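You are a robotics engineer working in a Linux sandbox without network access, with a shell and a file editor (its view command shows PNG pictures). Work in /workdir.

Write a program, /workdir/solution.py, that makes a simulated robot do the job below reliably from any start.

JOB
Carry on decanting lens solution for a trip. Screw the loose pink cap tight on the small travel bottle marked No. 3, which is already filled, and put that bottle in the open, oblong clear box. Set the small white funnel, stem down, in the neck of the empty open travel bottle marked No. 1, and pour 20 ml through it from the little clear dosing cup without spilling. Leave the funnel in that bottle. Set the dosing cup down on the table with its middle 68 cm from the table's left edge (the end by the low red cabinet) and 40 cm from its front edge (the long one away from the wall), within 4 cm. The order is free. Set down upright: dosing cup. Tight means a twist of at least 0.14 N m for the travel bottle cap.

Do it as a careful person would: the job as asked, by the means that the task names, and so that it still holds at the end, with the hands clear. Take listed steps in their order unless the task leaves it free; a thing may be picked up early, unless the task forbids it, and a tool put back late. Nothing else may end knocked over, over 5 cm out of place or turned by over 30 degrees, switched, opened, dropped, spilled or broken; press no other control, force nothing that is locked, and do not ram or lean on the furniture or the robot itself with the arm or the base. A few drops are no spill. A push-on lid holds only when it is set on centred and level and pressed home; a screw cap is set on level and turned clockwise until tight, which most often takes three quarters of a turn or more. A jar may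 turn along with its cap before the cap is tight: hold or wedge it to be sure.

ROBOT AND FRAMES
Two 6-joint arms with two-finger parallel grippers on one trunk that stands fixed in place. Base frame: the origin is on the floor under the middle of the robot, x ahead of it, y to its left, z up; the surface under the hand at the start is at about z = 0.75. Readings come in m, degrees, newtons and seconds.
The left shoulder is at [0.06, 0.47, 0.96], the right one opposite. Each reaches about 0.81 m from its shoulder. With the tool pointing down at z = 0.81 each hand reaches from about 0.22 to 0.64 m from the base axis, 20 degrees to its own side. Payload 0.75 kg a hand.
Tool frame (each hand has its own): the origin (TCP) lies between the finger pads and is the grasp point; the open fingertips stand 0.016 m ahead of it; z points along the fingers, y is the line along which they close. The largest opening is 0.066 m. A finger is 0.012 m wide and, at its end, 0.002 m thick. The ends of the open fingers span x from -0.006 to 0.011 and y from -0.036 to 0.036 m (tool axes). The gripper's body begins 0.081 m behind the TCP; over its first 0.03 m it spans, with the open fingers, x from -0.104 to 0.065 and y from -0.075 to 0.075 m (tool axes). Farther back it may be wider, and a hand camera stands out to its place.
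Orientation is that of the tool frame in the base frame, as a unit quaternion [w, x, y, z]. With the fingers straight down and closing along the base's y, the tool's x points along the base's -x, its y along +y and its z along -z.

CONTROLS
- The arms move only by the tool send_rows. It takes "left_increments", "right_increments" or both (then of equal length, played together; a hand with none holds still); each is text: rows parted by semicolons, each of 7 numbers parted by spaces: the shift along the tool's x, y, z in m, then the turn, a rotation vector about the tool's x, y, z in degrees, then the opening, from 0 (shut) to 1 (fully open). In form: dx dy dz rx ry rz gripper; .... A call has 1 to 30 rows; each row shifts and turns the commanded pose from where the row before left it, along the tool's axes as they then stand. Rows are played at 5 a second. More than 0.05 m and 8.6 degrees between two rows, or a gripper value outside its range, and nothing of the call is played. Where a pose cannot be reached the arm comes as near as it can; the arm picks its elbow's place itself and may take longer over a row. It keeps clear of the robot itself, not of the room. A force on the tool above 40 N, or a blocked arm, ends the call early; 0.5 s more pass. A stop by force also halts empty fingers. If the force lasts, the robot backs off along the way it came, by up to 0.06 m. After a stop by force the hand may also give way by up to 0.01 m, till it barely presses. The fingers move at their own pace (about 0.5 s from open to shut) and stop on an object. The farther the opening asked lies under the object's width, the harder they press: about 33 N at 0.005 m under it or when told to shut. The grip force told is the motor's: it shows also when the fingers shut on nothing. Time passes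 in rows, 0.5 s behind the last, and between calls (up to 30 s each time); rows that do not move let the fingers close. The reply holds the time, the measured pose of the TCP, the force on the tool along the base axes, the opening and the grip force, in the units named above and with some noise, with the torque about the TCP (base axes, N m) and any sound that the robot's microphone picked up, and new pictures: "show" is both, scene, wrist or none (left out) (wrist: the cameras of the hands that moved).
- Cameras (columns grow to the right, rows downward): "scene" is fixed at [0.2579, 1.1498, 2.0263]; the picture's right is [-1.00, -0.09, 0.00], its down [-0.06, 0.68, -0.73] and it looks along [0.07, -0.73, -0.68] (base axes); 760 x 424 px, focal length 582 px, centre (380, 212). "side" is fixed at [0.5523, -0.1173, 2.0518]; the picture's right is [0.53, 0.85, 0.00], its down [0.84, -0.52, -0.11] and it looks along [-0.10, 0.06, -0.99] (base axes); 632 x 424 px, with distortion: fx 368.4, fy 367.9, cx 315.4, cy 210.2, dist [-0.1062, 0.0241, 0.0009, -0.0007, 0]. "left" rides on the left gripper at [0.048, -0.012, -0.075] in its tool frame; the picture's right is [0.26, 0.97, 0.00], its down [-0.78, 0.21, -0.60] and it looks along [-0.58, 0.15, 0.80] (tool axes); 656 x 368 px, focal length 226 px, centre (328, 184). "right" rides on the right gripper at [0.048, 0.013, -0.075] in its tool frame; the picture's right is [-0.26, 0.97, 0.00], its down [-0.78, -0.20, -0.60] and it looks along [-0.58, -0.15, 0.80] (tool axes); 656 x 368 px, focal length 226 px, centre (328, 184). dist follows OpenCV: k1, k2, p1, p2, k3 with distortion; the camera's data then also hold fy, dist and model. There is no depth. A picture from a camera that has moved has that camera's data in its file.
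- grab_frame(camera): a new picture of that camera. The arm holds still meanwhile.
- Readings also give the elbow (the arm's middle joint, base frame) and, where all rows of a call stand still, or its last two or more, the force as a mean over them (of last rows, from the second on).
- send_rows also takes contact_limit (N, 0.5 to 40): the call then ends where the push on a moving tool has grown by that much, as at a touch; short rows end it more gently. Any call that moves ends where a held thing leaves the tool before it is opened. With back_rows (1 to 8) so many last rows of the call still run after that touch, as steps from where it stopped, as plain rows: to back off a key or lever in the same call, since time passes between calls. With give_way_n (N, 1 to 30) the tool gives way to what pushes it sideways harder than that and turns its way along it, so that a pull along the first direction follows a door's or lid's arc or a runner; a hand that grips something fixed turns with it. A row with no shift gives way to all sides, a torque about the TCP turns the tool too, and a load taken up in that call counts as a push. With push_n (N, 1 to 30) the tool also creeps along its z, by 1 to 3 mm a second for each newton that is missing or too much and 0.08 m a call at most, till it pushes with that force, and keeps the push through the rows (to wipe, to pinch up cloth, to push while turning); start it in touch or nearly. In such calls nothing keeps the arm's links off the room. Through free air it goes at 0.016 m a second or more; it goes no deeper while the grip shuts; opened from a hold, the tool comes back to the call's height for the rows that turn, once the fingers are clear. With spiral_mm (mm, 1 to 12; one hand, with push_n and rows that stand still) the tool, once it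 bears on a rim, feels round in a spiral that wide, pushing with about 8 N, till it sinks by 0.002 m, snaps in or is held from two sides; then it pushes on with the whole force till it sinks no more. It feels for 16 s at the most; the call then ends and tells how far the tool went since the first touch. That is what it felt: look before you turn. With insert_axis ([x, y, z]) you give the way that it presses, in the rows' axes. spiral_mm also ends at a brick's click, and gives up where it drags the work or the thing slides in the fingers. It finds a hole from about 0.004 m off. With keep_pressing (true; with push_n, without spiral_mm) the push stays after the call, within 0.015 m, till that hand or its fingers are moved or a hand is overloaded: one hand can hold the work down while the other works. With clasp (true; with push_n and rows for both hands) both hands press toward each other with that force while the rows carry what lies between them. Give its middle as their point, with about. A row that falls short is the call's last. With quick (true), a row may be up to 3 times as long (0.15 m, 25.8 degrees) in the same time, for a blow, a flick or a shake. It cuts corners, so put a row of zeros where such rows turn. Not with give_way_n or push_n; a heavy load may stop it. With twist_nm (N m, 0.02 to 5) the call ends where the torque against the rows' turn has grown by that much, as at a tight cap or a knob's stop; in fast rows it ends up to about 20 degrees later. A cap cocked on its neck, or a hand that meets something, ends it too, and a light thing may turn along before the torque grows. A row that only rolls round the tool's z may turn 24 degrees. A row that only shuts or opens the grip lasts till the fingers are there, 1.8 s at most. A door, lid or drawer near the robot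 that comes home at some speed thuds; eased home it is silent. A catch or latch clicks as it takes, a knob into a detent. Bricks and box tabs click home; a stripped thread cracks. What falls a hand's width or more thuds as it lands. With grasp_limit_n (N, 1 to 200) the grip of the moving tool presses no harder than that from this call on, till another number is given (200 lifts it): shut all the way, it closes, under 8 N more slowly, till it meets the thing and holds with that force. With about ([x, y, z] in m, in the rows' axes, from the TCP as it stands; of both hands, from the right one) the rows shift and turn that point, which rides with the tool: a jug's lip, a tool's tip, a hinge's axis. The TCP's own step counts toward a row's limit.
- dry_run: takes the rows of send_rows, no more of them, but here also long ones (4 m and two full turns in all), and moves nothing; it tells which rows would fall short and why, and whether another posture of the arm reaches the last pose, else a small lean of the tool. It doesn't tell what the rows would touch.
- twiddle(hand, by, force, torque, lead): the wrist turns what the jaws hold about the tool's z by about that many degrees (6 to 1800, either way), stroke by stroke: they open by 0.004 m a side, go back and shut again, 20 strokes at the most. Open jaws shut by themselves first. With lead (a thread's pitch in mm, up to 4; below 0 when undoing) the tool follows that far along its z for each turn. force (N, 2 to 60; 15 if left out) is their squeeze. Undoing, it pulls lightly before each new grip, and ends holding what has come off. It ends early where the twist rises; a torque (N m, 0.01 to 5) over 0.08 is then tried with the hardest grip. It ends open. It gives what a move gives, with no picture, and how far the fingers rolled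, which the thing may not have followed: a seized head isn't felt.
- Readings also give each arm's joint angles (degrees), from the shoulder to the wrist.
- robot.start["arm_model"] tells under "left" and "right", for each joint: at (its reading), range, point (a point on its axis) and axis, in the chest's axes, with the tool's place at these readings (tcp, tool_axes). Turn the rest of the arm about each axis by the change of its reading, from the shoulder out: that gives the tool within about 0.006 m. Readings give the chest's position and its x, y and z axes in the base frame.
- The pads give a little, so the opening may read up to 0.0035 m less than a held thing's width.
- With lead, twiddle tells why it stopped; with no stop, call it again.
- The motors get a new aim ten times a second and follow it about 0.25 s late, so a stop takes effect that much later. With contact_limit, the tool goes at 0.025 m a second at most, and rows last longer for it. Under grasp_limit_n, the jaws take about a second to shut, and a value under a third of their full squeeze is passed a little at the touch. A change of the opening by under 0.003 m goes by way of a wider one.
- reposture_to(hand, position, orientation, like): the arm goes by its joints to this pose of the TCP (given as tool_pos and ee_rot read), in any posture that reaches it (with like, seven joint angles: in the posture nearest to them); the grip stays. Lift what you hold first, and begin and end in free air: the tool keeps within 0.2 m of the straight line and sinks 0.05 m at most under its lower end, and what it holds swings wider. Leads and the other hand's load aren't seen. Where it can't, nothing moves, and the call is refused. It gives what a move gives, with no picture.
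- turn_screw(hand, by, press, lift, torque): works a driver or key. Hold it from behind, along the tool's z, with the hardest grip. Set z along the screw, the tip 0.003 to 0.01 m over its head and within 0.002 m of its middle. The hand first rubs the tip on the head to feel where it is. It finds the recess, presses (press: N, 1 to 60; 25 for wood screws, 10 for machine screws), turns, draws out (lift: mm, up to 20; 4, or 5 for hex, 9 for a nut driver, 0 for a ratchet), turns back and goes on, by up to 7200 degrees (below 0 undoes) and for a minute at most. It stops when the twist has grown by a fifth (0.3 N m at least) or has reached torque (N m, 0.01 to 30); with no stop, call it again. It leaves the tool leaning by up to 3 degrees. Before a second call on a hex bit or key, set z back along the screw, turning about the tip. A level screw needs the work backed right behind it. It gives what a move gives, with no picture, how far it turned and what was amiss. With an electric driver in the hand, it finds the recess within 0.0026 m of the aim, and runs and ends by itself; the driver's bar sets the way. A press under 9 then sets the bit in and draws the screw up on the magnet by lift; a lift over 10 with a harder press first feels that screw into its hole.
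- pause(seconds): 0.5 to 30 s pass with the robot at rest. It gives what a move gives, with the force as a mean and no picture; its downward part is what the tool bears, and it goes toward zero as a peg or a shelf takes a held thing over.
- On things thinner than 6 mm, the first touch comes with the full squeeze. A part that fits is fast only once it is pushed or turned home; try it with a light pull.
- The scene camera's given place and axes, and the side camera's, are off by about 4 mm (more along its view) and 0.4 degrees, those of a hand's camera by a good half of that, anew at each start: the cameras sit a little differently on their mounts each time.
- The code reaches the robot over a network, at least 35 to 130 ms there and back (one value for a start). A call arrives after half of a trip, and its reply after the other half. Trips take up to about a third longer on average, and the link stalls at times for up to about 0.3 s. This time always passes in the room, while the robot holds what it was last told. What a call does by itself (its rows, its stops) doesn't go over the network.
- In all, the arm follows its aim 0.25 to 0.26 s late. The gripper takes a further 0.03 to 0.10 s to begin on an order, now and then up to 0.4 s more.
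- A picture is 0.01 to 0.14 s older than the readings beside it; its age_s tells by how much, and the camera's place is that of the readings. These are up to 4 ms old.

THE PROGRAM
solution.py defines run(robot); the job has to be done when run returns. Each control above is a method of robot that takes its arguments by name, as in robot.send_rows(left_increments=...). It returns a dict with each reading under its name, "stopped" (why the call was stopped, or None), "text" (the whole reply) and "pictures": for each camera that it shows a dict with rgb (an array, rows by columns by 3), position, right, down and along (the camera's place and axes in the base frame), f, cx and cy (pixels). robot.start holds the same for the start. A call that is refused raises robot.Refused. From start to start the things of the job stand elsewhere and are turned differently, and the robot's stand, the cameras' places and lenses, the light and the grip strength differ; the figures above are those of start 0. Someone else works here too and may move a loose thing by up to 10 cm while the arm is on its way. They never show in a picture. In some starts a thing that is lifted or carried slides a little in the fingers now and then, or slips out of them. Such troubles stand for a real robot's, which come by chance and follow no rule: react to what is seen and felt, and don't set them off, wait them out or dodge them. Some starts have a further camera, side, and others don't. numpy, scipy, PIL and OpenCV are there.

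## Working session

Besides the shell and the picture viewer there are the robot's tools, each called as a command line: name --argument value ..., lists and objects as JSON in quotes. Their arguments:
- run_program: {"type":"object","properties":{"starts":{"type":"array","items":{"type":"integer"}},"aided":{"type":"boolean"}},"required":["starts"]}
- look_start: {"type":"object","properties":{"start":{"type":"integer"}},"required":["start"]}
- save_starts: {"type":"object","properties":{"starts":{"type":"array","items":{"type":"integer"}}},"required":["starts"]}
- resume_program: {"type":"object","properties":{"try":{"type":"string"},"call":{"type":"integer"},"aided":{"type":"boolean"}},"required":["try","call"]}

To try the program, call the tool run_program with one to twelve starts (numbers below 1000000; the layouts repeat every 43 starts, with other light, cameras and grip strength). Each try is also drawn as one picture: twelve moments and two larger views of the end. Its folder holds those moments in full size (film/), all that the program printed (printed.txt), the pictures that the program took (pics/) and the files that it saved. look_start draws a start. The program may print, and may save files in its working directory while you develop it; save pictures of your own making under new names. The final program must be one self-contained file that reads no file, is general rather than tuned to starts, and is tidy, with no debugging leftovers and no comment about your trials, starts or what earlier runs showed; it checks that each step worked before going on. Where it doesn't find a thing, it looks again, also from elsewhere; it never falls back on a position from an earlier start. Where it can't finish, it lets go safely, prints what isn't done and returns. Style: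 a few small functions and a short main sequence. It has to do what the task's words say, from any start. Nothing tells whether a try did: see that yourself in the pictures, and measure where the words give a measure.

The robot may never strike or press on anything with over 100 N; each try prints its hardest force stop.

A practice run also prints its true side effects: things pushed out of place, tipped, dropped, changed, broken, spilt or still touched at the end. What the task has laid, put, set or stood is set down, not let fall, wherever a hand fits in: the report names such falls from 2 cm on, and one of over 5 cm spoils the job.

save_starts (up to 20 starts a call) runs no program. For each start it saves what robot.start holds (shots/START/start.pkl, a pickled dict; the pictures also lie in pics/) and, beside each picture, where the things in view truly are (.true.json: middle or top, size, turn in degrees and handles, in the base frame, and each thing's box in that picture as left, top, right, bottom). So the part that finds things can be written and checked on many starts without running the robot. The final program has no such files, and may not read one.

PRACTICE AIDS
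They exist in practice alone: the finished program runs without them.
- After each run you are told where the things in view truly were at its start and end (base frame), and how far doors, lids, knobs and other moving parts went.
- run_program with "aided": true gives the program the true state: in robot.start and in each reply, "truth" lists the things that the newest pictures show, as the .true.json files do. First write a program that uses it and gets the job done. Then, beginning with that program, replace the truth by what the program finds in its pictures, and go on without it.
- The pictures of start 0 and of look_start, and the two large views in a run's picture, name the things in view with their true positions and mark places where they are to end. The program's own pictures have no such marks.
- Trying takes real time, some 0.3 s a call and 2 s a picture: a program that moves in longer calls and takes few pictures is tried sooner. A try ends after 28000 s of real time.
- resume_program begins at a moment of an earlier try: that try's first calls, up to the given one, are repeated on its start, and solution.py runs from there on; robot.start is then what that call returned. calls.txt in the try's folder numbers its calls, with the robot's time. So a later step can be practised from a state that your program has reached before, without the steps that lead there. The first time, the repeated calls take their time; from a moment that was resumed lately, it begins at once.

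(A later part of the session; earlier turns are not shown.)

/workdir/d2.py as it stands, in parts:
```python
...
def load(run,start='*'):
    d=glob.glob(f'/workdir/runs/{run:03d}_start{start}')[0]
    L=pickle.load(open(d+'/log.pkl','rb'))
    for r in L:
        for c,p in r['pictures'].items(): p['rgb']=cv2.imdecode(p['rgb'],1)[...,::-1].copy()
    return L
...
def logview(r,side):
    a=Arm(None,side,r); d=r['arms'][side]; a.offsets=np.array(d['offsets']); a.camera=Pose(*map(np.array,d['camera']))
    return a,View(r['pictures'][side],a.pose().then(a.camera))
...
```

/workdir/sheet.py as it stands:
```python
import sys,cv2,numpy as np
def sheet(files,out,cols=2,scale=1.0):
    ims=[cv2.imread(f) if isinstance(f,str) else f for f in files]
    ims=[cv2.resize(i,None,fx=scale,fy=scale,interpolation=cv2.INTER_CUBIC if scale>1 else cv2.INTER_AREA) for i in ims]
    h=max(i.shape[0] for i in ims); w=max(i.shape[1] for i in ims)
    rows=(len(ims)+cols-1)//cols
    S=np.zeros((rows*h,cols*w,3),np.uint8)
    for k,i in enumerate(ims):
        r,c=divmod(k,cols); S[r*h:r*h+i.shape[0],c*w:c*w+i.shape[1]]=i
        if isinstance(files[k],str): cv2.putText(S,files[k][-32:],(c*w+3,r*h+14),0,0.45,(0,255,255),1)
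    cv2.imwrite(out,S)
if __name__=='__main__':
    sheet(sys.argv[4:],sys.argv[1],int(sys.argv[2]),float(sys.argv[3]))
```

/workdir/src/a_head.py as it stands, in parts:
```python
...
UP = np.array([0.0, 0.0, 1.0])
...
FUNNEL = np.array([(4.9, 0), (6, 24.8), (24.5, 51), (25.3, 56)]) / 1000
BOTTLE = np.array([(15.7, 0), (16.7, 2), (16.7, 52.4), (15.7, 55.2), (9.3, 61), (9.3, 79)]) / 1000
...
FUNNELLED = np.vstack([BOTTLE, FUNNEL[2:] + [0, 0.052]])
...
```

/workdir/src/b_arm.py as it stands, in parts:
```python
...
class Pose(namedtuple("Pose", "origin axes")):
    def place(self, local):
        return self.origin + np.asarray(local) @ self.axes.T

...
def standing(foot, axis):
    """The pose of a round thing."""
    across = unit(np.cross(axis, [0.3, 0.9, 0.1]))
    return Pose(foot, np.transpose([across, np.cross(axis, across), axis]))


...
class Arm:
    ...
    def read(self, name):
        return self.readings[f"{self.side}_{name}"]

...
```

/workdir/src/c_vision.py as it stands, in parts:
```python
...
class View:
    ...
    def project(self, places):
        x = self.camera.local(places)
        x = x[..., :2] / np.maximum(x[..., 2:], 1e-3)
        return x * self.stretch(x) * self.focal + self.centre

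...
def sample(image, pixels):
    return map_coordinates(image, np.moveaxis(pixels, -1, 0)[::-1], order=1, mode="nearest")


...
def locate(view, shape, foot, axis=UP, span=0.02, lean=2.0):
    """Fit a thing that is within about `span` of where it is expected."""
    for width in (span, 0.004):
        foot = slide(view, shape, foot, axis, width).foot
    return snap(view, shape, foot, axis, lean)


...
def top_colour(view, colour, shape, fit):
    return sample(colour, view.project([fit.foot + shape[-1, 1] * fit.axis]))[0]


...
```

```bash
cd /workdir && cat src/f_handling.py src/g_job.py | head -c 29000
```

```text
# ---------------------------------------------------------------- handling

APPROACH = 0.07  # the last stretch to a thing, along the fingers
STILL = np.zeros(6)

Grip = namedtuple("Grip", "arm up roll")


def grips(arms, tilts):
    """Ways to hold a thing: leaning outward by one of some tilts, or straight down at any roll."""
    return [Grip(arm, leaning(tilt), roll) for tilt in tilts for arm in arms
            for roll in ((None,) if tilt else (0, -40, 40, -80, 80, -120, 120))]


def sideways_grips(arms, tilts):
    """Ways to hold a thing with the hand leaning to the left or the right."""
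    return [Grip(arm, leaning(tilt), roll) for roll in (-45, 45, -80, 80, -115, 115) for tilt in tilts for arm in arms]


def aligned_grips(arms, thing, height, turns):
    """Ways to take a fallen thing across its axis, with the camera's side toward its foot unless the hand is rolled.

    Each turn is a lean toward its top, a lean to its side and a roll.
    """
    heading = about_z(np.degrees(np.arctan2(thing.axis[1], thing.axis[0])))
    for (lean, side, roll), arm in product(turns, arms):
        axes = heading @ Rotation.from_euler("XYZ", [side, 180 + lean, roll], degrees=True).as_matrix()
        posture = arm.posture(thing.at(height) - HAND * axes[:, 2], -UP, -HAND * UP, 0)
        if posture is not None:
            forearm = arm.chain((posture + arm.offsets) * [1, 1, 1, 0, 0, 0]).axes
            twist, _, spin = Rotation.from_matrix(forearm.T @ axes).as_euler("ZYZ", degrees=True)
            if abs(twist) < 75:
                yield Grip(arm, axes[2], np.clip(spin - arm.offsets[5], -170, 170))


def held(arm):
    return Grip(arm, arm.load.up, arm.roll)


def reachable(world, grip, place, opening, *but, short=0.0):
    """Whether a hand has the reach and the room to come to a place, from above and along its fingers."""
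    arm, up, roll = grip
    above = on_table(place, SAFE + 0.025 + min(place[2] - TABLE, 0.06))
    stations = [(above, 0)] + [(place, back) for back in np.linspace(short, APPROACH, 3)]
    return all(world.room(arm, arm.posture(place, up, back * UP, roll), opening, *but) > 0.005 for place, back in stations)


def workable(world, grip, thing, foot, *but):
    """Whether a hand can take a standing thing from a place or put it there."""
    return reachable(world, grip, foot + thing.waist * UP, thing.opening, thing, *but)


def first_workable(world, choice, thing, foot, *but):
    return next((grip for grip in choice if workable(world, grip, thing, foot, *but)), None)


def free_spot(world, thing, near, usable):
    """The nearest bare spot of the table that is usable, even if it is missed by a little."""
    bare = cv2.erode(world.bare.astype(np.uint8), np.ones((19, 19)), borderValue=0) > 0
    spots = GRID[::5, ::5][(bare & (world.gap(GRID, thing) > thing.width / 2 + 0.03))[::5, ::5]]
    lost = [other.mark.xy for other in world.missing() if other.mark]
    for spot in sorted(spots, key=lambda spot: apart(spot, near)):
        if all(apart(spot, xy) > 0.12 for xy in lost) and all(usable(spot + about_z(turn) @ [0.01, 0, 0]) for turn in (0, 90, 180, 270)):
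            return spot
    raise NoRoom(f"there is no room for {thing.name}")


def close_in(world, grip, thing, height, opening, short=0.002):
    """Bring the open fingers round a thing at some height of it, with the TCP a little short of its axis."""
    arm, up, roll = grip
    world.confirm(arm, thing, look_at(world, arm, thing.at(thing.height / 2), 25))
    arm.travel(thing.at(height), up, APPROACH * UP, roll)
    world.confirm(arm, thing, arm.view())
    arm.grip(opening)
    arm.move(thing.at(height), 0.03 * UP, speed=0.06)
    arm.move(thing.at(height), short * UP, speed=0.04, within=0.0015)


def pick(world, grip, thing):
    arm = grip.arm
    close_in(world, grip, thing, thing.waist, thing.opening)
    tool, level = arm.pose(), np.array([1, 0, 1])  # the closing fingers centre the thing
    arm.load, thing.foot = Load(thing, tool.local(thing.foot) * level, unit(thing.axis @ tool.axes * level)), None
    for force in (7, thing.force):
        arm.grip(0, force)
    arm.rise()
    check_load(arm)


def release(arm, opening):
    """Open the fingers and draw them back the way they came."""
    arm.grip(opening)
    arm.load = None
    arm.move(arm.pose().origin, APPROACH * UP, speed=0.06)
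    arm.grip(0.066)


def set_down(world, arm, foot):
    world.use(arm).travel(foot + 0.025 * UP, arm.load.up, arm.load.foot, arm.roll)
    check_load(arm)
    for height, speed in ((0.008, 0.05), (-0.002, 0.025)):
        arm.carry(foot + height * UP, speed=speed)
    arm.load.thing.stand(foot)
    release(arm, arm.load.thing.opening)


def put_aside(world, arm, usable=lambda spot: True):
    """Stand the load on the usable spot that is nearest to where it came from."""
    thing = arm.load.thing
    spot = free_spot(world, thing, thing.mark.xy, lambda spot: workable(world, held(arm), thing, spot) and usable(spot))
    set_down(world, arm, spot)
    world.confirm(arm, thing, look_at(world, arm, thing.at(0.025)))


def empty_hands(world, but=None):
    for arm in world.arms:
        if arm.load and arm.load.thing is not but:
            put_aside(world, arm)


def shift(world, thing, usable):
    """Move a thing to the nearest usable spot, unless it stands on one."""
    world.need(thing)
    for arm in world.arms:
        if arm.load and (arm.load.thing is thing or not usable(thing.foot)):
            put_aside(world, arm, usable if arm.load.thing is thing else lambda spot: True)
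    if not usable(thing.foot):
        arms = world.nearest_arms(thing.foot)
        choice = [grip for grip in grips(arms, (25, 15, 35, 0, 45)) + sideways_grips(arms, (25,))
                  if workable(world, grip, thing, thing.foot)]
        spot = free_spot(world, thing, thing.foot, lambda spot: usable(spot) and first_workable(world, choice, thing, spot))
        grip = first_workable(world, choice, thing, spot)
        pick(world, grip, thing)
        set_down(world, grip.arm, spot)
        world.confirm(grip.arm, thing, grip.arm.view())


def fetch_by_stem(world, funnel):
    """Lift the fallen funnel by its stem, and lay it down where a hand has room to right it."""
    height, opening, short = 0.016, 0.024, 0.011  # the fingertips just reach round the stem
    turns = product((0, -15, 12, -28), (0, 15, -15, 25, -25), (0, 180))
    grip = next((grip for grip in aligned_grips(world.nearest_arms(funnel.foot), funnel, height, turns)
                 if reachable(world, grip, funnel.at(height), opening, funnel, short=short)), None)
    if not grip:
        raise NoRoom(f"there is no way to grip {funnel.name}")
    arm = grip.arm
    spot = free_spot(world, funnel, funnel.foot, lambda spot: (
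        spot[0] > STAND[0] + 0.17 and apart(spot, arm.shoulder) < 0.43 and world.gap(spot, funnel) > 0.1
        and reachable(world, grip, spot + 0.02 * UP, opening, funnel)))
    close_in(world, grip, funnel, height, opening, short)
    arm.grip(0, 10)
    funnel.foot = None
    arm.travel(on_table(spot, arm.pose().origin[2] - TABLE), grip.up, roll=grip.roll)
    release(arm, opening)
    recognise(world, arm, spot, [funnel], funnel.fallen)


def righting_grip(world, thing):
    """A grip on a fallen thing with which it stands upright once the hand leans outward."""
    world.need(thing)
    choice = aligned_grips(world.nearest_arms(thing.foot), thing, thing.waist, product((40, 33, 20, 10, 0), [0], [0]))
    return next((grip for grip in choice if reachable(world, grip, thing.at(thing.waist), thing.opening, thing)), None)


def pick_fallen(world, thing):
    if thing is world.funnel and not righting_grip(world, thing):
        fetch_by_stem(world, thing)
    grip = righting_grip(world, thing)
    if not grip:
        raise NoRoom(f"there is no way to right {thing.name}")
    pick(world, grip, thing)
    grip.arm.go(grip.arm.perch, grip.arm.load.up, -HAND * UP, speed=0.12)


def take(world, thing, choice, serves=lambda grip: True):
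    """Get a thing into a hand, with one of a choice of grips that serves for what comes next."""
    for fallen in [other for other in world.things if other.foot is not None and other.tilt]:
        empty_hands(world)
        pick_fallen(world, fallen)
    empty_hands(world, but=thing)
    flattest = max(angle(grip.up, -UP) for grip in choice)
    for arm in world.arms:
        if arm.load and angle(arm.load.up, -UP) < flattest + 6 and serves(held(arm)):
            return arm
    choice = list(filter(serves, choice))
    shift(world, thing, lambda spot: first_workable(world, choice, thing, spot))
    grip = first_workable(world, choice, thing, thing.foot)
    if not grip:
        raise NoRoom(f"there is no way to grip {thing.name}")
    pick(world, grip, thing)
    return grip.arm


def hover(world, arm, target, height):
    """Bring the load over a target, and see just where both are."""
    world.use(arm).carry(target.at(height), speed=0.12, within=0.005)
    world.confirm(arm, target, check_load(arm), FAINT_FIT)


def goes_at_neck(world, arm, bottle, height, shifts):
    """Set the load gently on a bottle's neck, where it has hardly any play, anew for each shift of the aim (mm).

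    The camera tells the neck's direction better than its distance, which follows from the height at which the rim is met.
    """
    rim = 0
    for inward, aside in np.array(shifts) / 1000:
        hover(world, arm, bottle, height)
        sight = bottle.at(bottle.height) - arm.pose().then(arm.camera).origin
        bottle.foot += sight / sight[2] * (rim - bottle.at(bottle.height)[2]) if rim else 0
        across = unit(arm.pose().axes[:, 0] * [1, 1, 0])
        arm.home_in(bottle.at(0.0785) + inward * across + aside * np.cross(UP, across))
        yield bool(rim)
        rim = max(rim, arm.load_foot()[2])
# ---------------------------------------------------------------- the job

TIGHT = 0.21  # N m on the wrist's reading, which has the joint's friction in it
BOX_SPACE = BOX_FLOOR + CAPPED[-1, 1] * UP
CUP_GOAL = np.array([0.40, -0.68])  # from the table's front left corner
POUR_TILTS = (55, 50, 45)
DOSE = 20  # ml, which is less than the cup holds
DOSE_TIP, TIP_PER_ML = 69, 2  # how far the cup is tipped for the dose, and how much farther for each ml more


def put_cap_on(world, arm, bottle):
    shifts = [(0, 0), (0, 0), (0, 1.5), (0, -1.5), (1.5, 0), (-1.5, 0)]
    for _ in goes_at_neck(world, arm, bottle, 0.115, shifts):
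        arm.rows([STILL] * 8, push_n=5)
        if arm.load_foot()[2] < TABLE + 0.074:
            return
    raise Trouble("the cap does not go over the neck")


def screw_cap_on(world):
    arm, bottle = world.left, world.full
    shift(world, bottle, lambda spot: workable(world, Grip(arm, -UP, 0), world.capped, spot, bottle))
    take(world, world.cap, grips([arm], [0]), lambda grip: grip.arm is arm)
    arm.travel(bottle.at(0.15), arm.load.up, arm.load.foot, roll=-160)
    hover(world, arm, bottle, 0.15)
    put_cap_on(world, arm, bottle)
    arm.rows([[0, 0, 0, 0, 0, 15]] * 21, push_n=6)
    for lift in (0.02, SAFE - 0.02):
        arm.move(arm.pose().origin + lift * UP, speed=0.05 + lift / 2)
    if locate(arm.view(), BOTTLE, bottle.foot, span=0.006).score > FAINT_FIT:
        raise Trouble("the cap did not take hold of the bottle")
    bottle.foot, arm.load = None, Load(world.capped, arm.load.foot - 0.063 * arm.load.up, arm.load.up)
    world.join(world.cap, bottle, world.capped)


def twist_home(arm):
    """Turn the hand on till the torque shows that the cap is tight."""
    torque = 0
    for _ in range(3):
        stop = arm.rows([[0, 0, 0, 0, 0, 3.5]] * 28, twist_nm=max(TIGHT - torque, 0.05))["stopped"] or ""
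        torque = max(arm.read("moment")[2], 0)
        feel_load(arm)
        if "torque" in stop or torque > TIGHT:
            return
    raise Trouble("the cap did not come tight")


def tighten_cap(world):
    """The right hand holds the bottle in the air while the left one turns the cap."""
    left, right = world.arms
    take(world, world.capped, grips([left], [0]), lambda grip: grip.arm is left)
    world.use(left).travel(np.array([0.33, 0.12, 1.0]), -UP, roll=-140)
    check_load(left)
    body = left.pose().place(left.load.foot + 0.026 * left.load.up)
    right.go(body, leaning(90), 0.12 * UP)
    try:
        for back, speed in ((0.06, 0.1), (-0.002, 0.05)):
            right.move(body, back * UP, speed=speed, within=0.003)
        right.grip(0, 200)
        if abs(right.gap - world.capped.width) > 0.007:
            raise Trouble("the right hand has no good hold of the bottle")
        twist_home(left)
    finally:
        right.forget_aim()
        right.grip(0.066)
        right.move(right.pose().origin, 0.12 * UP, speed=0.1)
        right.park()


def cap_in_box(world, arm):
    """Whether a hand sees something pink in the box, or right over it."""
    view = look_at(world, arm, on_table(world.box), 15, far=0.25)
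    inside = Pose(on_table(world.box), about_z(world.box[2])).place(np.mgrid[-1:1:29j, -1:1:15j, 0:1:9j].T * BOX_SPACE)
    return view and sample(view.pink, view.project(inside)).mean() > 0.004


def pack_bottle(world):
    def spot_for(grip):
        spots = (on_table(world.box, 0.002) + along * about_z(world.box[2])[:, 0] for along in (0, -0.03, 0.03))
        return next((spot for spot in spots if workable(world, grip, bottle, spot, "box")), None)

    bottle = world.capped
    world.need(bottle)
    check_box(world)
    arm = take(world, bottle, grips(world.nearest_arms(world.box), (25, 35, 15, 45, 0, 50, 55)),
               lambda grip: spot_for(grip) is not None)
    spot = spot_for(held(arm))
    if spot is None:
        raise NoRoom("the box is out of reach")
    set_down(world, arm, spot)
    check_box(world)
    beside = np.any(np.abs((spot - world.box) @ about_z(world.box[2]))[:2] > BOX_SPACE[:2])
    if beside or not any(cap_in_box(world, arm) for arm in world.nearest_arms(world.box)):
        raise Trouble("the bottle is not in the box")
    world.things.remove(bottle)


def lookout(grip, bottle):
    """The place for the cup from which the hand's camera has the whole bottle in view."""
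    return bottle.at(SAFE) + 0.005 * (angle(grip.up, -UP) - 25) * unit((grip.arm.shoulder - bottle.foot) * [1, 1, 0])


def pours(world, grip):
    """Whether a grip on the cup serves for pouring, which needs a wrist that is not quite straight."""
    arm, up, roll = grip
    bottle, waist = world.funnelled, world.cup.waist * UP
    return (roll is None and angle(up, -UP) > 40 and workable(world, grip, world.cup, bottle.at(SAFE), bottle)
            and abs(arm.posture(bottle.at(SAFE) + waist, up)[4]) > 4
            and world.room(arm, arm.posture(lookout(grip, bottle) + waist, up, -0.015 * UP), 0.035) > 0)


def free_cup(world):
    """Move the cup if the bottle, with the funnel in it, would keep the pouring hand from it."""
    world.need(world.cup, world.empty)
    later = copy(world)
    later.join(world.funnel, world.empty, world.funnelled)
    choice = [grip for grip in grips(world.nearest_arms(world.cup.foot), POUR_TILTS) if pours(later, grip)]
    shift(world, world.cup, lambda spot: first_workable(later, choice, world.cup, spot))


def put_stem_in(world, arm, bottle):
    shifts = [(0.4, 0.2), (0.4, 0.2), (0.8, 0.2), (0, 0.3), (1, 0), (0.4, 0.7), (-0.3, 0), (0.4, -0.4), (1.3, 0.3), (-0.3, 0.8)]
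    for rim_known in goes_at_neck(world, arm, bottle, 0.1, shifts):
        check_load(arm)
        if apart(arm.load_foot(), bottle.foot) > 0.007:
            break
        if arm.load_foot()[2] < bottle.at(0.077 if rim_known else 0.076)[2]:
            return
    raise Trouble("the funnel's stem does not find the neck")


def seat_funnel(world):
    funnel, bottle = world.funnel, world.empty
    world.need(funnel, bottle)
    arms = world.nearest_arms(bottle.foot)
    arm = take(world, funnel, grips(arms, (25, 32, 18)) + sideways_grips(arms, (25,)) + grips(arms, (12.5,)),
               lambda grip: angle(grip.up, -UP) > 10 and workable(world, grip, funnel, bottle.at(0.052), bottle))
    hover(world, arm, bottle, SAFE)
    put_stem_in(world, arm, bottle)
    for height in (0.062, 0.053):
        arm.nudge(arm.turns_to(bottle.at(height)))
    world.join(funnel, bottle, world.funnelled)
    release(arm, funnel.opening)
    world.confirm(arm, world.funnelled, arm.view())


def tipped(load, tip):
    """With the cup tipped by rolling the hand: the vertical, and the place for the funnel's mouth, in tool axes.

    That place is a little behind the lip, because a slow stream clings to the cup's wall.
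    """
    steep = load.up[2] ** 2
    up = about_z(np.degrees(np.arccos(np.clip((np.cos(np.radians(tip)) - steep) / (1 - steep), -1, 1)))) @ load.up
    downhill, ahead = (v / max(np.linalg.norm(v), 0.3) for v in (load.up * (up @ load.up) - up, load.up - up * (up @ load.up)))
    lip = load.foot + CUP[-1, 1] * load.up + CUP[-1, 0] * downhill
    return up, lip - 0.005 * ahead - np.interp(tip, [0, 20, 35, 55, 80], [0.06, 0.05, 0.035, 0.026, 0.02]) * up


def tip_cup(arm, mouth, most):
    """Tip the cup over the funnel's mouth, let it run out that far, and right it."""
    for tip in (0, 12, 21, *np.linspace(33, most, 4)):
        feel_load(arm)
        arm.go(mouth, *tipped(arm.load, tip), speed=0.04 if tip else 0.1, within=0.003 if tip < 30 else np.inf)
    arm.rows([STILL] * 15)
    for tip in (55, 28, 0):
        arm.go(mouth + 0.008 * UP, *tipped(arm.load, tip), speed=0.1)


def read_dose(world, arm):
    """Look at the bottle past the cup: where it stands, and how many ml are in it."""
    bottle = world.funnelled
    world.use(arm).travel(lookout(held(arm), bottle), arm.load.up, arm.load.foot)
    view = check_load(arm)
    world.confirm(arm, bottle, view)
    return liquid_level(view, locate(view, bottle.shape, bottle.foot, span=0.006)) * ML_PER_M


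def pour(world):
    cup, bottle = world.cup, world.funnelled
    world.need(cup, bottle)
    arm = take(world, cup, grips(world.nearest_arms(cup.foot) if cup.foot is not None else world.arms, POUR_TILTS),
               lambda grip: pours(world, grip))
    dose = read_dose(world, arm)
    while not world.tip or dose < DOSE + 0.4 and world.tip < 86:
        tip = world.tip + TIP_PER_ML * np.clip(DOSE + 1 - dose, 1, 4) if world.tip else DOSE_TIP
        tip_cup(arm, bottle.at(bottle.height), tip)
        world.tip = tip
        dose = read_dose(world, arm)
    if dose < DOSE - 1:
        raise Trouble(f"only {dose:.0f} ml can be seen in the bottle")


def park_cup(world):
    cup, middle = world.cup, on_table(world.corner + CUP_GOAL)
    goal = max([middle] + [middle + about_z(turn) @ [0.012, 0, 0] for turn in range(0, 360, 45)],
               key=lambda spot: min(world.gap(spot, cup), 0.1))
    if cup.foot is None or apart(cup.foot, goal) > 0.012:
        arm = take(world, cup, grips(world.nearest_arms(goal), (35, 25, 45, 15, 0, 50, 55)),
                   lambda grip: workable(world, grip, cup, goal))
        set_down(world, arm, goal)
        world.confirm(arm, cup, arm.view())


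def clear_hands(world):
    empty_hands(world)
    for arm in world.arms:
        arm.park()


def attempt(world, step):
    """Whether a step worked within a few tries, with a fresh look at everything before each new one."""
    world.least_bend = ELBOW_BENT
    for again in range(4):
        try:
            if again:
                regroup(world)
            step(world)
            return True
        except (Trouble, world.robot.Refused) as trouble:
            print(f"{step.__name__}: {trouble}")
            world.least_bend -= 7 if isinstance(trouble, NoRoom) else 3
    return False


def run(robot):
    world = World(robot)
    ready = attempt(world, take_stock)
    for part, steps in (("capping and packing bottle No. 3", (screw_cap_on, tighten_cap, pack_bottle)),
                        ("pouring into bottle No. 1", (free_cup, seat_funnel, pour)),
                        ("setting the dosing cup in its place", (park_cup,))):
        if not (ready and all(attempt(world, step) for step in steps)):
            print(f"Not done: {part}")
    if not attempt(world, clear_hands):
        print("Not done: clearing the hands")
```

```bash
cd /workdir && cat src/c_vision.py && cat ed.py build.py && cat exp/hooks.py | cut -c1-200 | head -120
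```

```text
# ---------------------------------------------------------------- pictures

EDGE_BLOOM = 0.4  # pixels by which blur widens a bright thing
FINGERTIPS = np.array([[0.0083, -0.0335, 0.016], [0.0080, 0.0335, 0.016]])  # their inner corners

Fit = namedtuple("Fit", "foot axis score")


class View:
    """A picture with its camera and the maps that outlines are fitted to."""

    def __init__(self, picture, camera=None):
        self.picture, self.camera = picture, camera or given_camera(picture)
        self.focal = np.array([picture["f"], picture.get("fy", picture["f"])])
        self.centre = np.array([picture["cx"], picture["cy"]]) - 0.5
        self.dist = picture.get("dist", (0, 0))
        rgb = picture["rgb"].astype(np.float32)
        red, green, blue = cv2.split(cv2.GaussianBlur(rgb, (0, 0), 1.2))
        self.wood = (blue < 0.45 * red) & (green < 0.75 * red) & (green > 0.4 * red) & (red > 35)
        level = np.percentile(red[self.wood], 70) if self.wood.sum() > 500 else 150
        self.rgb = rgb * np.float32(150 / level)
        pink = (blue > 0.93 * green) & (green < 0.8 * red) & (blue > 0.44 * red) & (red - green > 0.05 * level)
        self.pink = pink.astype(np.float32)
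        dark = ((red - blue < 0.12 * level) & (red < 0.42 * level) & ~pink).astype(np.uint8)
        dark = cv2.dilate(cv2.morphologyEx(dark, cv2.MORPH_OPEN, np.ones((7, 7))), np.ones((7, 7)))
        self.free = np.pad(1 - dark[2:-2, 2:-2], 2).astype(np.float32)  # not hidden by the robot
        self.grey = np.clip((np.minimum(blue, green - 0.2 * red) / (red + 1) - 0.36) / 0.12, -1, 1) * self.free
        self.shade_with(self.rgb[..., 2])

    def shade_with(self, shade):
        """Choose the map in which things are brighter than the wood."""
        self.shade = cv2.GaussianBlur(shade, (0, 0), 0.6)
        slope = np.dstack(np.gradient(np.log(cv2.GaussianBlur(self.shade, (0, 0), 0.7) + 15))[::-1])
        self.slope = slope * (self.free / np.sqrt((slope ** 2).sum(2) + 0.05 ** 2))[..., None]
        return self

    def pinkness(self):
        """This view for the pink cap, which has little blue in it when the hand shades it."""
        return copy(self).shade_with(np.maximum(2 * (self.rgb[..., 2] - self.rgb[..., 1]) + 150, 0))

    def stretch(self, x):
        r2 = (x * x).sum(-1, keepdims=True)
        return 1 + self.dist[0] * r2 + self.dist[1] * r2 * r2

    def project(self, places):
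        x = self.camera.local(places)
        x = x[..., :2] / np.maximum(x[..., 2:], 1e-3)
        return x * self.stretch(x) * self.focal + self.centre

    def ray(self, pixels):
        seen = x = (np.asarray(pixels) - self.centre) / self.focal
        for _ in range(5):
            x = seen / self.stretch(x)
        return unit(np.concatenate([x, np.ones_like(x[..., :1])], -1) @ self.camera.axes.T)

    def at_height(self, pixels, z):
        rays = self.ray(pixels)
        return self.camera.origin + rays * (z - self.camera.origin[2]) / rays[..., 2:]

    def hide(self, shape, foot, axis):
        """Leave out what lies behind a round thing."""
        turns = np.linspace(0, 2 * np.pi, 24)
        rings = [standing(foot, axis).place(np.c_[np.cos(turns), np.sin(turns), np.ones(24)] * [r + 0.001, r + 0.001, z])
                 for r, z in shape]
        for pair in zip(rings, rings[1:]):
            cv2.fillConvexPoly(self.free, cv2.convexHull(self.project(np.vstack(pair)).astype(np.int32)), 0)
        self.slope, self.grey = self.slope * self.free[..., None], self.grey * self.free


def sample(image, pixels):
    return map_coordinates(image, np.moveaxis(pixels, -1, 0)[::-1], order=1, mode="nearest")


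def silhouette(shape, eye):
    """Points and outward normals of a round shape's outline as seen from an eye, in its own axes."""
    sides = np.diff(shape, axis=0)
    slants = np.r_[-np.pi / 2, np.arctan2(-sides[:, 0], sides[:, 1]), np.pi / 2]
    parts, around = [], np.linspace(0, 2 * np.pi, 72, endpoint=False)
    for (r, z), low, high in zip(shape, slants, slants[1:]):
        slant = np.arctan((r - eye[0] * np.cos(around) - eye[1] * np.sin(around)) / (eye[2] - z + 1e-9))
        parts.append(np.stack(np.broadcast_arrays(r, z, around, slant), 1)[(low <= slant) & (slant <= high)])
    for corner, side, slant in zip(shape, sides, slants[1:]):
        count = 1 + int(np.linalg.norm(side) / 0.0015)
        r, z = (corner + side * (np.arange(count)[:, None] + 0.5) / count).T
        cosine = (r + np.tan(slant) * (z - eye[2])) / (np.hypot(*eye[:2]) + 1e-9)
        for sign in (1, -1):
            turn = np.arctan2(eye[1], eye[0]) + sign * np.arccos(np.clip(cosine, -1, 1))
            parts.append(np.stack(np.broadcast_arrays(r, z, turn, slant), 1)[np.abs(cosine) < 1])
    r, z, turn, slant = np.vstack(parts).T
    points = np.c_[r * np.cos(turn), r * np.sin(turn), z]
    normals = np.c_[np.cos(slant) * np.cos(turn), np.cos(slant) * np.sin(turn), np.sin(slant)]
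    levels = np.r_[shape[:, 1], np.linspace(0, shape[-1, 1], 30)]
    along = (levels - eye[2]) / (points[:, 2:] - eye[2] + 1e-9)
    passing = np.hypot(*(eye[i] + along * (points[:, i:i + 1] - eye[i]) for i in (0, 1)))
    outer = (passing - np.interp(levels, shape[:, 1], shape[:, 0])).min(1) > -2e-4
    return points[outer], normals[outer]


def outline(view, shape, foot, axis):
    """The outline of a thing in a view: places, pixels and the pixels' outward normals."""
    body = standing(foot, axis)
    points, normals = silhouette(shape, body.local(view.camera.origin))
    places = body.place(points)
    pixels = view.project(places)
    keep = np.unique(np.round(pixels / 1.5), axis=0, return_index=True)[1]
    return places[keep], pixels[keep], unit((normals @ body.axes.T @ view.camera.axes)[keep, :2])


def slide(view, shape, foot, axis, span):
    """Shift an outline across the view, at three distances, to where the edges suit it best."""
    fits = []
    sight = foot + axis * shape[:, 1].mean() - view.camera.origin
    for scale in (0.94, 1.0, 1.06):
        tried = foot + sight * (scale - 1)
        _, pixels, normals = outline(view, shape, tried, axis)
        pixel_size = scale * max(sight @ view.camera.axes[:, 2], 0.03) / view.focal[0]
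        reach = 1 + int(span / pixel_size)
        inside = np.all((pixels > -reach) & (pixels < np.add(view.shade.shape[::-1], reach - 1)), axis=1)
        slope = np.pad(view.slope, ((2 * reach,) * 2, (2 * reach,) * 2, (0, 0)))
        votes = np.zeros((2 * reach + 1,) * 2)
        for (u, v), normal in zip(np.round(pixels[inside]).astype(int) + reach, normals[inside]):
            votes -= slope[v:v + 2 * reach + 1, u:u + 2 * reach + 1] @ normal
        shift = np.array(np.unravel_index(votes.argmax(), votes.shape)[::-1]) - reach
        fits.append(Fit(tried + view.camera.axes[:, :2] @ shift * pixel_size, axis, votes.max() / len(pixels)))
    return max(fits, key=lambda fit: fit.score)


def nearest_edges(view, pixels, normals, reach):
    """How far outward of each outline pixel the edge lies, and how clear it is (0 to 1)."""
    steps = np.arange(-reach - 2, reach + 2.01, 0.25)
    shade = sample(view.shade, pixels[:, None] + steps[:, None] * normals[:, None])
    fall, steps = shade[:, :-6] - shade[:, 6:], steps[3:-3]
    clear = np.tanh(fall / (shade[:, 6:] + 15) / 0.6) * np.exp(-0.5 * (steps / reach) ** 2)
    clear *= (fall >= np.roll(fall, 1, 1)) & (fall >= np.roll(fall, -1, 1))
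    return steps[clear.argmax(1)] - EDGE_BLOOM, np.clip(clear.max(1), 0, 1) * sample(view.free, pixels)


def snap(view, shape, foot, axis, lean):
    """Draw an outline onto the nearest edges; its axis may change by about `lean` degrees."""
    turned = np.zeros(3)
    stiffness = 2 / np.r_[[0.02] * 3, [np.radians(lean)] * 3]
    for reach in (4, 3, 2, 2, 1.5, 1.5):
        places, pixels, normals = outline(view, shape, foot, axis)
        gaps, clear = nearest_edges(view, pixels, normals, reach)
        middle = foot + axis * shape[:, 1].mean()
        nudges = [*np.eye(3), *(np.cross(e, places - middle) for e in np.eye(3))]
        slopes = np.array([((view.project(places + 1e-5 * n) - pixels) * normals).sum(1) for n in nudges]).T / 1e-5
        change = np.zeros(6)
        for _ in range(5):
            weights = np.sqrt(clear / (1 + ((gaps - slopes @ change) / (0.3 * reach)) ** 2))
            change = np.linalg.lstsq(np.vstack([slopes * weights[:, None], np.diag(stiffness)]),
                                     np.r_[gaps * weights, stiffness * np.r_[ORIGIN, -turned]], rcond=None)[0]
        turned += change[3:]
        axis = Rotation.from_rotvec(change[3:]).apply(axis)
        foot = middle + change[:3] - axis * shape[:, 1].mean()
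    seen = max(sample(view.free, pixels).sum(), 0.5 * len(pixels))
    return Fit(foot, axis, (clear * np.exp(-0.5 * (gaps - slopes @ change) ** 2)).sum() / seen)


def locate(view, shape, foot, axis=UP, span=0.02, lean=2.0):
    """Fit a thing that is within about `span` of where it is expected."""
    for width in (span, 0.004):
        foot = slide(view, shape, foot, axis, width).foot
    return snap(view, shape, foot, axis, lean)


def score_spots(view, shape, spots):
    """How well a standing shape suits the edges at each of many spots, and how much of it is in view."""
    scores, seen = np.zeros((2, len(spots)))
    toward = (view.camera.origin - spots) @ [1, 1j, 0]
    rings = np.round(np.abs(toward) / 0.05)
    maps = np.dstack([view.slope, view.free])
    for ring in np.unique(rings):
        these = rings == ring
        points, normals = silhouette(shape, np.array([0.05 * ring, 0, view.camera.origin[2] - TABLE]))
        keep = np.unique(np.round(points / 0.004), axis=0, return_index=True)[1]
        turn = np.exp(1j * np.angle(toward[these]))[:, None]
        points, normals = (np.stack(np.broadcast_arrays((turn * (v @ [1, 1j, 0])).real, (turn * (v @ [1, 1j, 0])).imag,
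                                                        v[:, 2]), -1) for v in (points[keep], normals[keep]))
        pixels = view.project(spots[these, None] + points).astype(np.float32)
        found = cv2.remap(maps, pixels, None, cv2.INTER_LINEAR)
        scores[these] = -(found[..., :2] * unit(normals @ view.camera.axes[:, :2])).sum(2).mean(1)
        seen[these] = found[..., 2].mean(1)
    return scores, seen


def wall(view, fit, heights, radius):
    """Places on the side of a fitted thing that faces the camera, a row for each height."""
    across, turns = unit(np.cross(fit.axis, view.camera.origin - fit.foot)), np.linspace(-0.8, 0.8, 21)[:, None]
    around = np.cos(turns) * np.cross(across, fit.axis) + np.sin(turns) * across
    return fit.foot + np.multiply.outer(heights, fit.axis)[:, None] + radius * around


def foot_colour(view, colour, shape, fit):
    """The median of a colour map over the lowest part of a fitted thing."""
    return np.median(sample(colour, view.project(wall(view, fit, np.linspace(0.004, 0.012, 5), 0.9 * shape[0, 0]))))


def top_colour(view, colour, shape, fit):
    return sample(colour, view.project([fit.foot + shape[-1, 1] * fit.axis]))[0]


def is_filled(view, fit):
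    """The wood shows through an empty bottle's foot, but not through a filled one's."""
    return foot_colour(view, view.grey, BOTTLE, fit) > 0.3


def liquid_level(view, fit):
    """How high a fitted bottle is filled: the surface is greyer than the wood beyond its far edge."""
    if not is_filled(view, fit):
        return 0.0
    heights = np.arange(0.008, 0.034, 0.0002)
    grey = sample(view.rgb[..., 2] / (view.rgb[..., 0] + 1), view.project(wall(view, fit, heights, -0.0155)))
    return heights[5 + np.tanh((grey[:-10] - grey[10:]) / 0.25).mean(1).argmax()]


def box_score(view, box):
    """How grey it is within the outline of the box (x, y, yaw), and how little so around it."""
    ring = np.c_[np.cos(np.arange(40) * np.pi / 20), np.sin(np.arange(40) * np.pi / 20), np.ones(40)]
    ring = np.sign(ring) * np.abs(ring) ** 0.35
    corners = Pose(on_table(box), about_z(box[2])).place(np.vstack([ring * BOX_RIM, ring * BOX_FLOOR]))
    hull = cv2.convexHull(view.project(corners).astype(np.float32))[:, 0]
    hull = np.vstack([hull, hull[0]])
    way = np.r_[0, np.cumsum(np.linalg.norm(np.diff(hull, axis=0), axis=1))]
    edge = np.transpose([np.interp(np.linspace(0, way[-1], 80), way, column) for column in hull.T])
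    inner, outer = (sample(view.grey, edge.mean(0) + np.multiply.outer(sizes, edge - edge.mean(0))).mean()
                    for sizes in ([0.6, 0.8, 0.9, 0.96], [1.04, 1.1, 1.2]))
    return (inner - outer) / 2


def fit_box(view, xy):
    """The x, y and yaw of the box near a place, and the score of that fit."""
    shifts = np.mgrid[-0.04:0.04:5j, -0.04:0.04:5j, 0:160:9j].reshape(3, -1).T
    guess = max(shifts + [*xy[:2], 0], key=lambda box: box_score(view, box))
    best = minimize(lambda box: -box_score(view, box), guess, method="Nelder-Mead",
                    options=dict(initial_simplex=guess + np.vstack([ORIGIN, np.diag([0.01, 0.01, 10])]), maxfev=120))
    return best.x, -best.fun


def wood_end(view, lines):
    """The place where the wood ends on lines that lead off the table side by side, or None."""
    pixels = view.project(lines)
    seen = sample(view.free, pixels)
    wood = (2 * sample(view.wood.astype(np.float32), pixels) - 1) * seen
    end = np.cumsum(wood.sum(0)).argmax()
    before, after = wood[:, max(end - 8, 0):end + 1].mean(1), wood[:, end:end + 9].mean(1)
    return lines[0, end] if 8 <= end < lines.shape[1] - 8 and np.mean(before - after > 1.2) > 0.3 else None


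def fingertip_pixels(pictures, side):
    """The inner corners of the open fingertips: they stay dark while the background changes."""
    red = np.max([picture["rgb"][..., 0] for picture in pictures], axis=0).astype(np.float32)
    red = red if side == "left" else red[:, ::-1]
    corners = []
    for corner, outward in (((234, 96), (1, -1)), ((382, 134), (-0.3, -1))):
        patch = cv2.resize(red[corner[1]:corner[1] + 40, corner[0]:corner[0] + 40], None, fx=4, fy=4)
        dark = np.argwhere(patch < np.percentile(patch, [4, 60]).mean())[:, ::-1] / 4 - 0.375 + corner
        corners.append(dark[np.argmax(dark @ outward)])
    return np.array(corners) if side == "left" else np.array(corners)[::-1] * [-1, 1] + [red.shape[1] - 1, 0]


def seat_camera(arm, pictures):
    """Shift a hand's camera to where it sees the open fingertips in their true place."""
    rays = View(pictures[0], arm.camera).ray(fingertip_pixels(pictures, arm.side))
    tips = FINGERTIPS if arm.side == "left" else FINGERTIPS[::-1] * [1, -1, 1]
    across = np.eye(3) - rays[:, :, None] * rays[:, None]
    shift = np.linalg.solve(across.sum(0) + 0.03 * np.eye(3), np.einsum("nij,nj->i", across, tips - arm.camera.origin))
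    if np.linalg.norm(shift) < 0.006:
        arm.camera = Pose(arm.camera.origin + shift, arm.camera.axes)
def sub(f,a,b):
    f=f if '/' in f or f.endswith('.py') and not f[1]=='_' else 'src/'+f
    s=open(f).read(); assert s.count(a)==1,(f,a,s.count(a)); open(f,'w').write(s.replace(a,b))
def between(f,a,b,new):
    f=f if '/' in f else 'src/'+f; s=open(f).read(); i=s.index(a); j=s.index(b,i+1) if b else len(s); open(f,'w').write(s[:i]+new+s[j:])
import sys,glob
parts=sorted(glob.glob('/workdir/src/*.py'))
args=sys.argv[1:]
s='\n\n'.join(open(p).read().rstrip()+'\n' for p in parts)
for a in args:
    if a!='final': s+='\n\n'+open(f'/workdir/exp/{a}.py').read()
if 'final' not in args: s+=open('/workdir/exp/devwrap.py').read()
compile(s,'solution.py','exec')
open('/workdir/solution.py','w').write(s); print(len(s.splitlines()),'lines')
KEY={'the pink cap':'cap','bottle No. 3':'b3','bottle No. 1':'b1','the funnel':'funnel','the dosing cup':'cup','the capped bottle':'b3','the bottle with the funnel':'b1'}
NOTES=[]
def note(*a): NOTES.append(f"[{len(LOG)-1} t{STATE.get('t',0):.0f}] "+' '.join(str(x) for x in a)); open('dev.txt','w').write('\n'.join(NOTES)+'\n')
def true_named(name,near):
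    L=[t for t in STATE.get('list',[]) if t['name']==name and 'centre' in t]
    return min(L,key=lambda t:apart(t['centre'],near)) if L else None
def true_of(thing,near): return true_named(NAMES[KEY[thing.name]][0],near)
def im(v): return np.round(mm(v)).astype(int)
_sees=World.sees
def sees(s,arm,thing,view,**k):
    old=thing.foot; STATE['scores']=[]; ok=_sees(s,arm,thing,view,**k); t=true_of(thing,thing.foot)
    if STATE.get('step')!='take_stock': note('  sees',arm.side[0],KEY[thing.name],ok,STATE['scores'],'moved',mm(thing.foot-old),'err',t and (im(thing.foot-t['centre'])[:2],t['tilt']))
    return ok
World.sees=sees
_sees_box=sees_box
def sees_box(w,arm,place):
    ok=_sees_box(w,arm,place); t=true_named('travel box',place)
    note('  box',arm.side[0],ok,ok and t and (im(w.box[:2]-t['centre'][:2]),round((w.box[2]-t['yaw'])%180))); return ok
_sort_out=sort_out
def sort_out(w):
    note('  votes',np.array(w.full.mark.filled,int),np.array(w.empty.mark.filled,int)); _sort_out(w)
_cap_in_box=cap_in_box
def cap_in_box(w,arm):
    ok=_cap_in_box(w,arm); v=STATE['view']
    inside=Pose(on_table(w.box),about_z(w.box[2])).place(np.mgrid[-1:1:29j,-1:1:15j,0:1:9j].T*BOX_SPACE)
    note('  pink',ok,round(float(sample(v.pink,v.project(inside)).mean()),3)); return ok
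_read_dose=read_dose
def read_dose(w,arm):
    d=_read_dose(w,arm); note('  dose %.1f'%d); return d
_tip_cup=tip_cup
def tip_cup(arm,mouth,most):
    note('tip_cup %.0f'%most); _tip_cup(arm,mouth,most)
def capturn(arm):
    L=[[t for t in STATE.get('list',[]) if t['name']==n and 'centre' in t and apart(t['centre'],arm.pose().origin)<0.03] for n in ('travel bottle cap','travel bottle')]
    return 'rel %.0f'%((L[0][0]['yaw']-L[1][0]['yaw'])%360) if all(L) else ''
_check_load=check_load
def check_load(arm):
    old=arm.load; STATE['scores']=[]; n=len(STATE.get('fits',[]))
    try: return _check_load(arm)
    finally:
        new=arm.load or old; t=true_of(old.thing,arm.pose().origin); del STATE.get('fits',[])[n:]
        if arm.load: keep_fit(STATE['view'],new.thing.shape,Fit(arm.load_foot(),arm.pose().axes@new.up,max(STATE['scores'],default=0)))
        mid=new.foot+new.thing.height/2*new.up
        note('  load',arm.side[0],KEY[old.thing.name],max(STATE['scores'],default=0),'foot',mm(new.foot),'up',np.round(np.degrees(np.cross(new.up,arm.up)),1),'gap',arm.read('finger_gap'),'true tilt',t
_view=Arm.view
def view_(s): STATE['view']=_view(s); return STATE['view']
Arm.view=view_
LOGAIM=[]
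_nudge=Arm.nudge
def nudge(s,t):
    LOGAIM.append(s.load_foot()-STATE['goal']); _nudge(s,t)
Arm.nudge=nudge
_home=Arm.home_in
def home_in(s,foot):
    STATE['goal']=foot; n=len(LOG); _home(s,foot); note('  home',len(LOG)-n,'calls, miss',mm(s.load_foot()-foot),'aimed',mm(LOGAIM[-1]))
Arm.home_in=home_in
def traced(name,show=lambda *a,**k:''):
    f=globals()[name]
    def g(*a,**k):
        note(name,show(*a,**k))
        if show.__code__.co_argcount==0: STATE['step']=name
        try: return f(*a,**k)
        except Trouble as e:
            if not getattr(e,'told',0): e.told=1; note('TROUBLE',e)
            raise
    g.__name__=name; globals()[name]=g
for n in ('take_stock','screw_cap_on','tighten_cap','pack_bottle','free_cup','seat_funnel','pour','park_cup','regroup'): traced(n)
traced('pick',lambda w,g,t:(KEY[t.name],g.arm.side,round(angle(g.up,-UP)),g.roll))
traced('set_down',lambda w,a,f,*r:(a.side,im(f).tolist()))
traced('find_missing',lambda w:[KEY[x.name] for x in w.missing()])
_call=Arm.call
def call(s,control,**a):
    r=_call(s,control,**a)
    if r['stopped'] or 'short' in r['text'] or 'push_n' in a or 'twist_nm' in a or 'hear' in r['text'] or 'sound' in r['text']:
        note('  call',s.side[0],[l[:110] for l in r['text'].split('\n') if 'short' in l or not l.startswith(('left','right','t:','chest'))][:3],'tcp',im(s.pose().origin),'q5',round(s.joints()[5]),'F',
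    return r
Arm.call=call
traced('pick_fallen',lambda w,t:(im(t.foot).tolist(),np.round(t.axis,2)))
traced('fetch_by_stem',lambda w,t:'')
traced('close_in',lambda w,g,t,*a:(g.arm.side,np.round(g.up,2),g.roll and round(g.roll)))
```

```bash
cd /workdir && cat t70.py | cut -c1-220 | head -60; cat exp/devwrap.py | cut -c1-200 | head -40; ls runs | tail -3; ls runs/064 | head -20; ls runs/064/* | head -30
```

```text
from d2 import *
import re
out=[];out2=[]
def dec(r,side):
    q=r['pictures'][side]; q['rgb']=cv2.imdecode(q['rgb'],1)[...,::-1].copy(); return logview(r,side)
for p in sorted(glob.glob('runs/056_start*/dev.txt'))+sorted(glob.glob('runs/06[34]_start*/dev.txt')):
    txt=open(p).read(); m=re.search(r'\[(\d+) t\d+\] (tighten_cap|TROUBLE the cap did not take)',txt)
    if not m: continue
    L=pickle.load(open(p.replace('dev.txt','log.pkl'),'rb')); c=int(m[1]); a,v=dec(L[c],'left')
    foot=np.array(L[c-1]['world']['feet']['full'][0]); ld=L[c-1]['world']['arms']['left']['load']
    hang=a.pose().place(np.array(ld[1])-0.063*np.array(ld[2]))
    out.append('%s%s %.2f/%.2f'%(p[13:-8],'' if m[2]=='tighten_cap' else '(NOT)',locate(v,BOTTLE,foot,span=0.006).score,locate(v,BOTTLE,hang,span=0.004).score))
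    m=re.search(r'\[(\d+) t\d+\] pour',txt)
    if m:
        c=int(m[1]); side=list(L[c]['pictures'])[0]; a,v=dec(L[c],side); f=np.array(L[c]['world']['feet']['funnelled'][0])
        s1=locate(v,FUNNELLED,f,span=0.006).score
        # an earlier view of the bare bottle
        best=[]
        for k in range(20,80):
            for sd in ('left','right'):
                if sd in L[k]['pictures'] and len(best)<2:
                    L[k]['arms']=L[c]['arms']; r=dict(L[k],pictures={sd:dict(L[k]['pictures'][sd])}); a2,v2=dec(r,sd)
                    if np.linalg.norm(v2.camera.origin-f)<0.24 and sample(v2.free,v2.project([f]))[0] and locate(v2,BOTTLE,f,span=0.015).score>0.5: best.append(round(float(locate(v2,FUNNELLED,f,span=0.006).score),2))
        out2.append('%.2f %s'%(s1,best))
print(' | '.join(out)); print(' | '.join(out2))

# ================= development only
import pickle, traceback, time
np.set_printoptions(precision=4, suppress=True, linewidth=170)
LOG=[]; STATE={'truth':{}, 'n':0}
class Logged:
    def __init__(s, robot):
        s._r=robot; s.start=robot.start; s.Refused=robot.Refused; s._keep('start',{},robot.start)
    def _keep(s,name,args,rep):
        d={k:v for k,v in rep.items() if k!='pictures'}; d['call']=name; d['args']=args
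        d['pictures']={c:{k:(v if k!='rgb' else cv2.imencode('.png',v[...,::-1])[1]) for k,v in p.items()} for c,p in (rep.get('pictures') or {}).items()}
        w=STATE.get('world')
        if w: d['arms']={a.side:dict(offsets=a.offsets.tolist(),camera=[a.camera.origin.tolist(),a.camera.axes.tolist()],aim=a.aim.tolist(),opening=a.opening) for a in w.arms}
        LOG.append(d)
        if 't' in rep: STATE['t']=rep['t']
        if rep.get('truth'): STATE['list']=rep['truth']
    def __getattr__(s,name):
        def f(**a):
            if STATE.get('world') and STATE.get('step')!='take_stock': LOG[-1]['world']=snapshot(STATE['world'])
            rep=getattr(s._r,name)(**a); s._keep(name,a,rep); return rep
        return f
def say(*a): print(f"[{len(LOG)-1} t{STATE.get('t',0):.0f}]",*a)
def mm(v): return np.round(np.asarray(v)*1e3,1)
def truth(name,i=0,lst=None):
    L=[t for t in (lst or STATE['list']) if t['name']==name]
    return L[i] if len(L)>i else None
def status(arm,tag=''):
    p=arm.pose()
    say(tag,arm.side[0],'tcp',mm(p.origin),'lag',np.round(arm.aim-arm.joints(),1),'q',np.round(arm.joints(),0),'F',arm.read('wrist_force'),'M',arm.read('moment'),'gap',arm.read('finger_gap'),arm.read(
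_locate=locate
def keep_fit(view,shape,fit):
    px=outline(view,shape,fit.foot,fit.axis)[1]; c=px.mean(0); r=int(max(40,0.75*np.ptp(px,axis=0).max())); z=300/(2*r)
    M=np.array([[z,0,150-z*c[0]],[0,z,150-z*c[1]]])
    im=cv2.warpAffine(view.picture['rgb'][...,::-1].copy(),M,(300,300),flags=cv2.INTER_CUBIC)
    for p in px: cv2.circle(im,tuple(np.round(M@[*p,1]).astype(int).tolist()),1,(0,255,0),-1)
    cv2.putText(im,f"c{len(LOG)-1} s{fit.score:.2f}",(3,14),0,0.5,(255,255,255),1)
    STATE.setdefault('fits',[]).append(im)
def locate(view,shape,foot,*a,**k):
    fit=_locate(view,shape,foot,*a,**k)
    STATE.setdefault('scores',[]).append(round(float(fit.score),2))
064_start56
064_start66
064_start75ls: cannot access 'runs/064': No such file or directory
ls: cannot access 'runs/064/*': No such file or directory
```

```bash
cd /workdir && cat > t71.py <<'EOF'
from d2 import *
import re
out2=[]
def dec(r,side):
    q=r['pictures'][side]; q['rgb']=cv2.imdecode(q['rgb'],1)[...,::-1].copy(); return logview(r,side)
def meas(v,f):
    fit=locate(v,FUNNELLED,f,span=0.006)
    cone=FUNNEL[1:]-[0,FUNNEL[1,1]]
    s2=locate(v,FUNNEL,f+0.052*UP,span=0.006).score
    ring=standing(fit.foot,fit.axis).place([[0.017*np.cos(t),0.017*np.sin(t),0.1] for t in np.linspace(0,6.28,16)])
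    px=v.project(ring)
    return '%.2f/%.2f/%d/%d'%(fit.score,s2,top_colour(v,v.shade,FUNNELLED,fit),np.median(sample(v.shade,px)))
for p in sorted(glob.glob('runs/06[34]_start*/dev.txt')):
    txt=open(p).read()
    m=re.search(r'\[(\d+) t\d+\] pour',txt)
    if not m: continue
    L=pickle.load(open(p.replace('dev.txt','log.pkl'),'rb'))
    c=int(m[1]); side=list(L[c]['pictures'])[0]; a,v=dec(L[c],side); f=np.array(L[c]['world']['feet']['funnelled'][0])
    s1=meas(v,f)
    best=[]
    for k in range(20,80):
        for sd in ('left','right'):
            if sd in L[k]['pictures'] and len(best)<2:
                L[k]['arms']=L[c]['arms']; r=dict(L[k],pictures={sd:dict(L[k]['pictures'][sd])}); a2,v2=dec(r,sd)
                if np.linalg.norm(v2.camera.origin-f)<0.24 and sample(v2.free,v2.project([f]))[0] and locate(v2,BOTTLE,f,span=0.015).score>0.5: best.append(meas(v2,f))
    print(p[13:-8],s1,best)
EOF
timeout 550 python3 t71.py 2>&1 | head -40
```

```text
t12 0.74/0.66/93/90 ['0.45/0.16/11/9', '0.34/0.10/36/36']
t14 0.70/0.68/107/92 []
t16 0.53/0.53/107/100 ['0.36/0.15/13/8']
t22 0.59/0.60/78/87 ['0.49/0.16/23/18', '0.37/0.12/7/6']
t26 0.50/0.42/97/79 ['0.48/0.15/22/17', '0.42/0.14/7/9']
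t27 0.69/0.68/111/90 ['0.44/0.16/88/9']
t28 0.71/0.62/129/102 ['0.40/0.14/12/11', '0.48/0.16/14/13']
t31 0.68/0.58/64/64 ['0.42/0.16/7/5', '0.26/0.10/54/32']
t32 0.66/0.65/97/101 ['0.46/0.11/13/11', '0.41/0.13/14/14']
t4 0.71/0.65/81/80 ['0.46/0.16/85/7', '0.44/0.20/10/7']
t5 0.74/0.64/95/81 ['0.27/0.08/35/34', '0.30/0.12/18/4']
t6 0.66/0.64/115/101 ['0.44/0.11/24/20', '0.39/0.16/16/10']
t43 0.67/0.70/109/92 []
t44 0.63/0.59/109/88 ['0.34/0.08/12/10', '0.43/0.12/13/11']
t45 0.62/0.59/125/148 ['0.38/0.12/14/10', '0.44/0.17/13/14']
t46 0.70/0.64/87/75 ['0.44/0.11/8/5', '0.41/0.15/12/11']
t50 0.78/0.62/88/86 ['0.41/0.09/12/9', '0.31/0.07/12/30']
t51 0.71/0.68/110/96 ['0.39/0.13/7/7', '0.46/0.19/13/9']
t52 0.64/0.69/122/104 ['0.41/0.13/12/7', '0.41/0.12/19/15']
t53 0.62/0.56/101/88 ['0.38/0.06/81/22', '0.40/0.10/13/9']
t54 0.68/0.69/110/102 ['0.48/0.13/9/9']
t56 0.55/0.62/72/73 ['0.43/0.10/11/6', '0.33/0.12/43/33']
t66 0.69/0.68/119/93 ['0.42/0.13/28/25', '0.31/0.11/11/10']
t75 0.67/0.60/104/89 ['0.40/0.13/10/10', '0.40/0.15/17/12']
```

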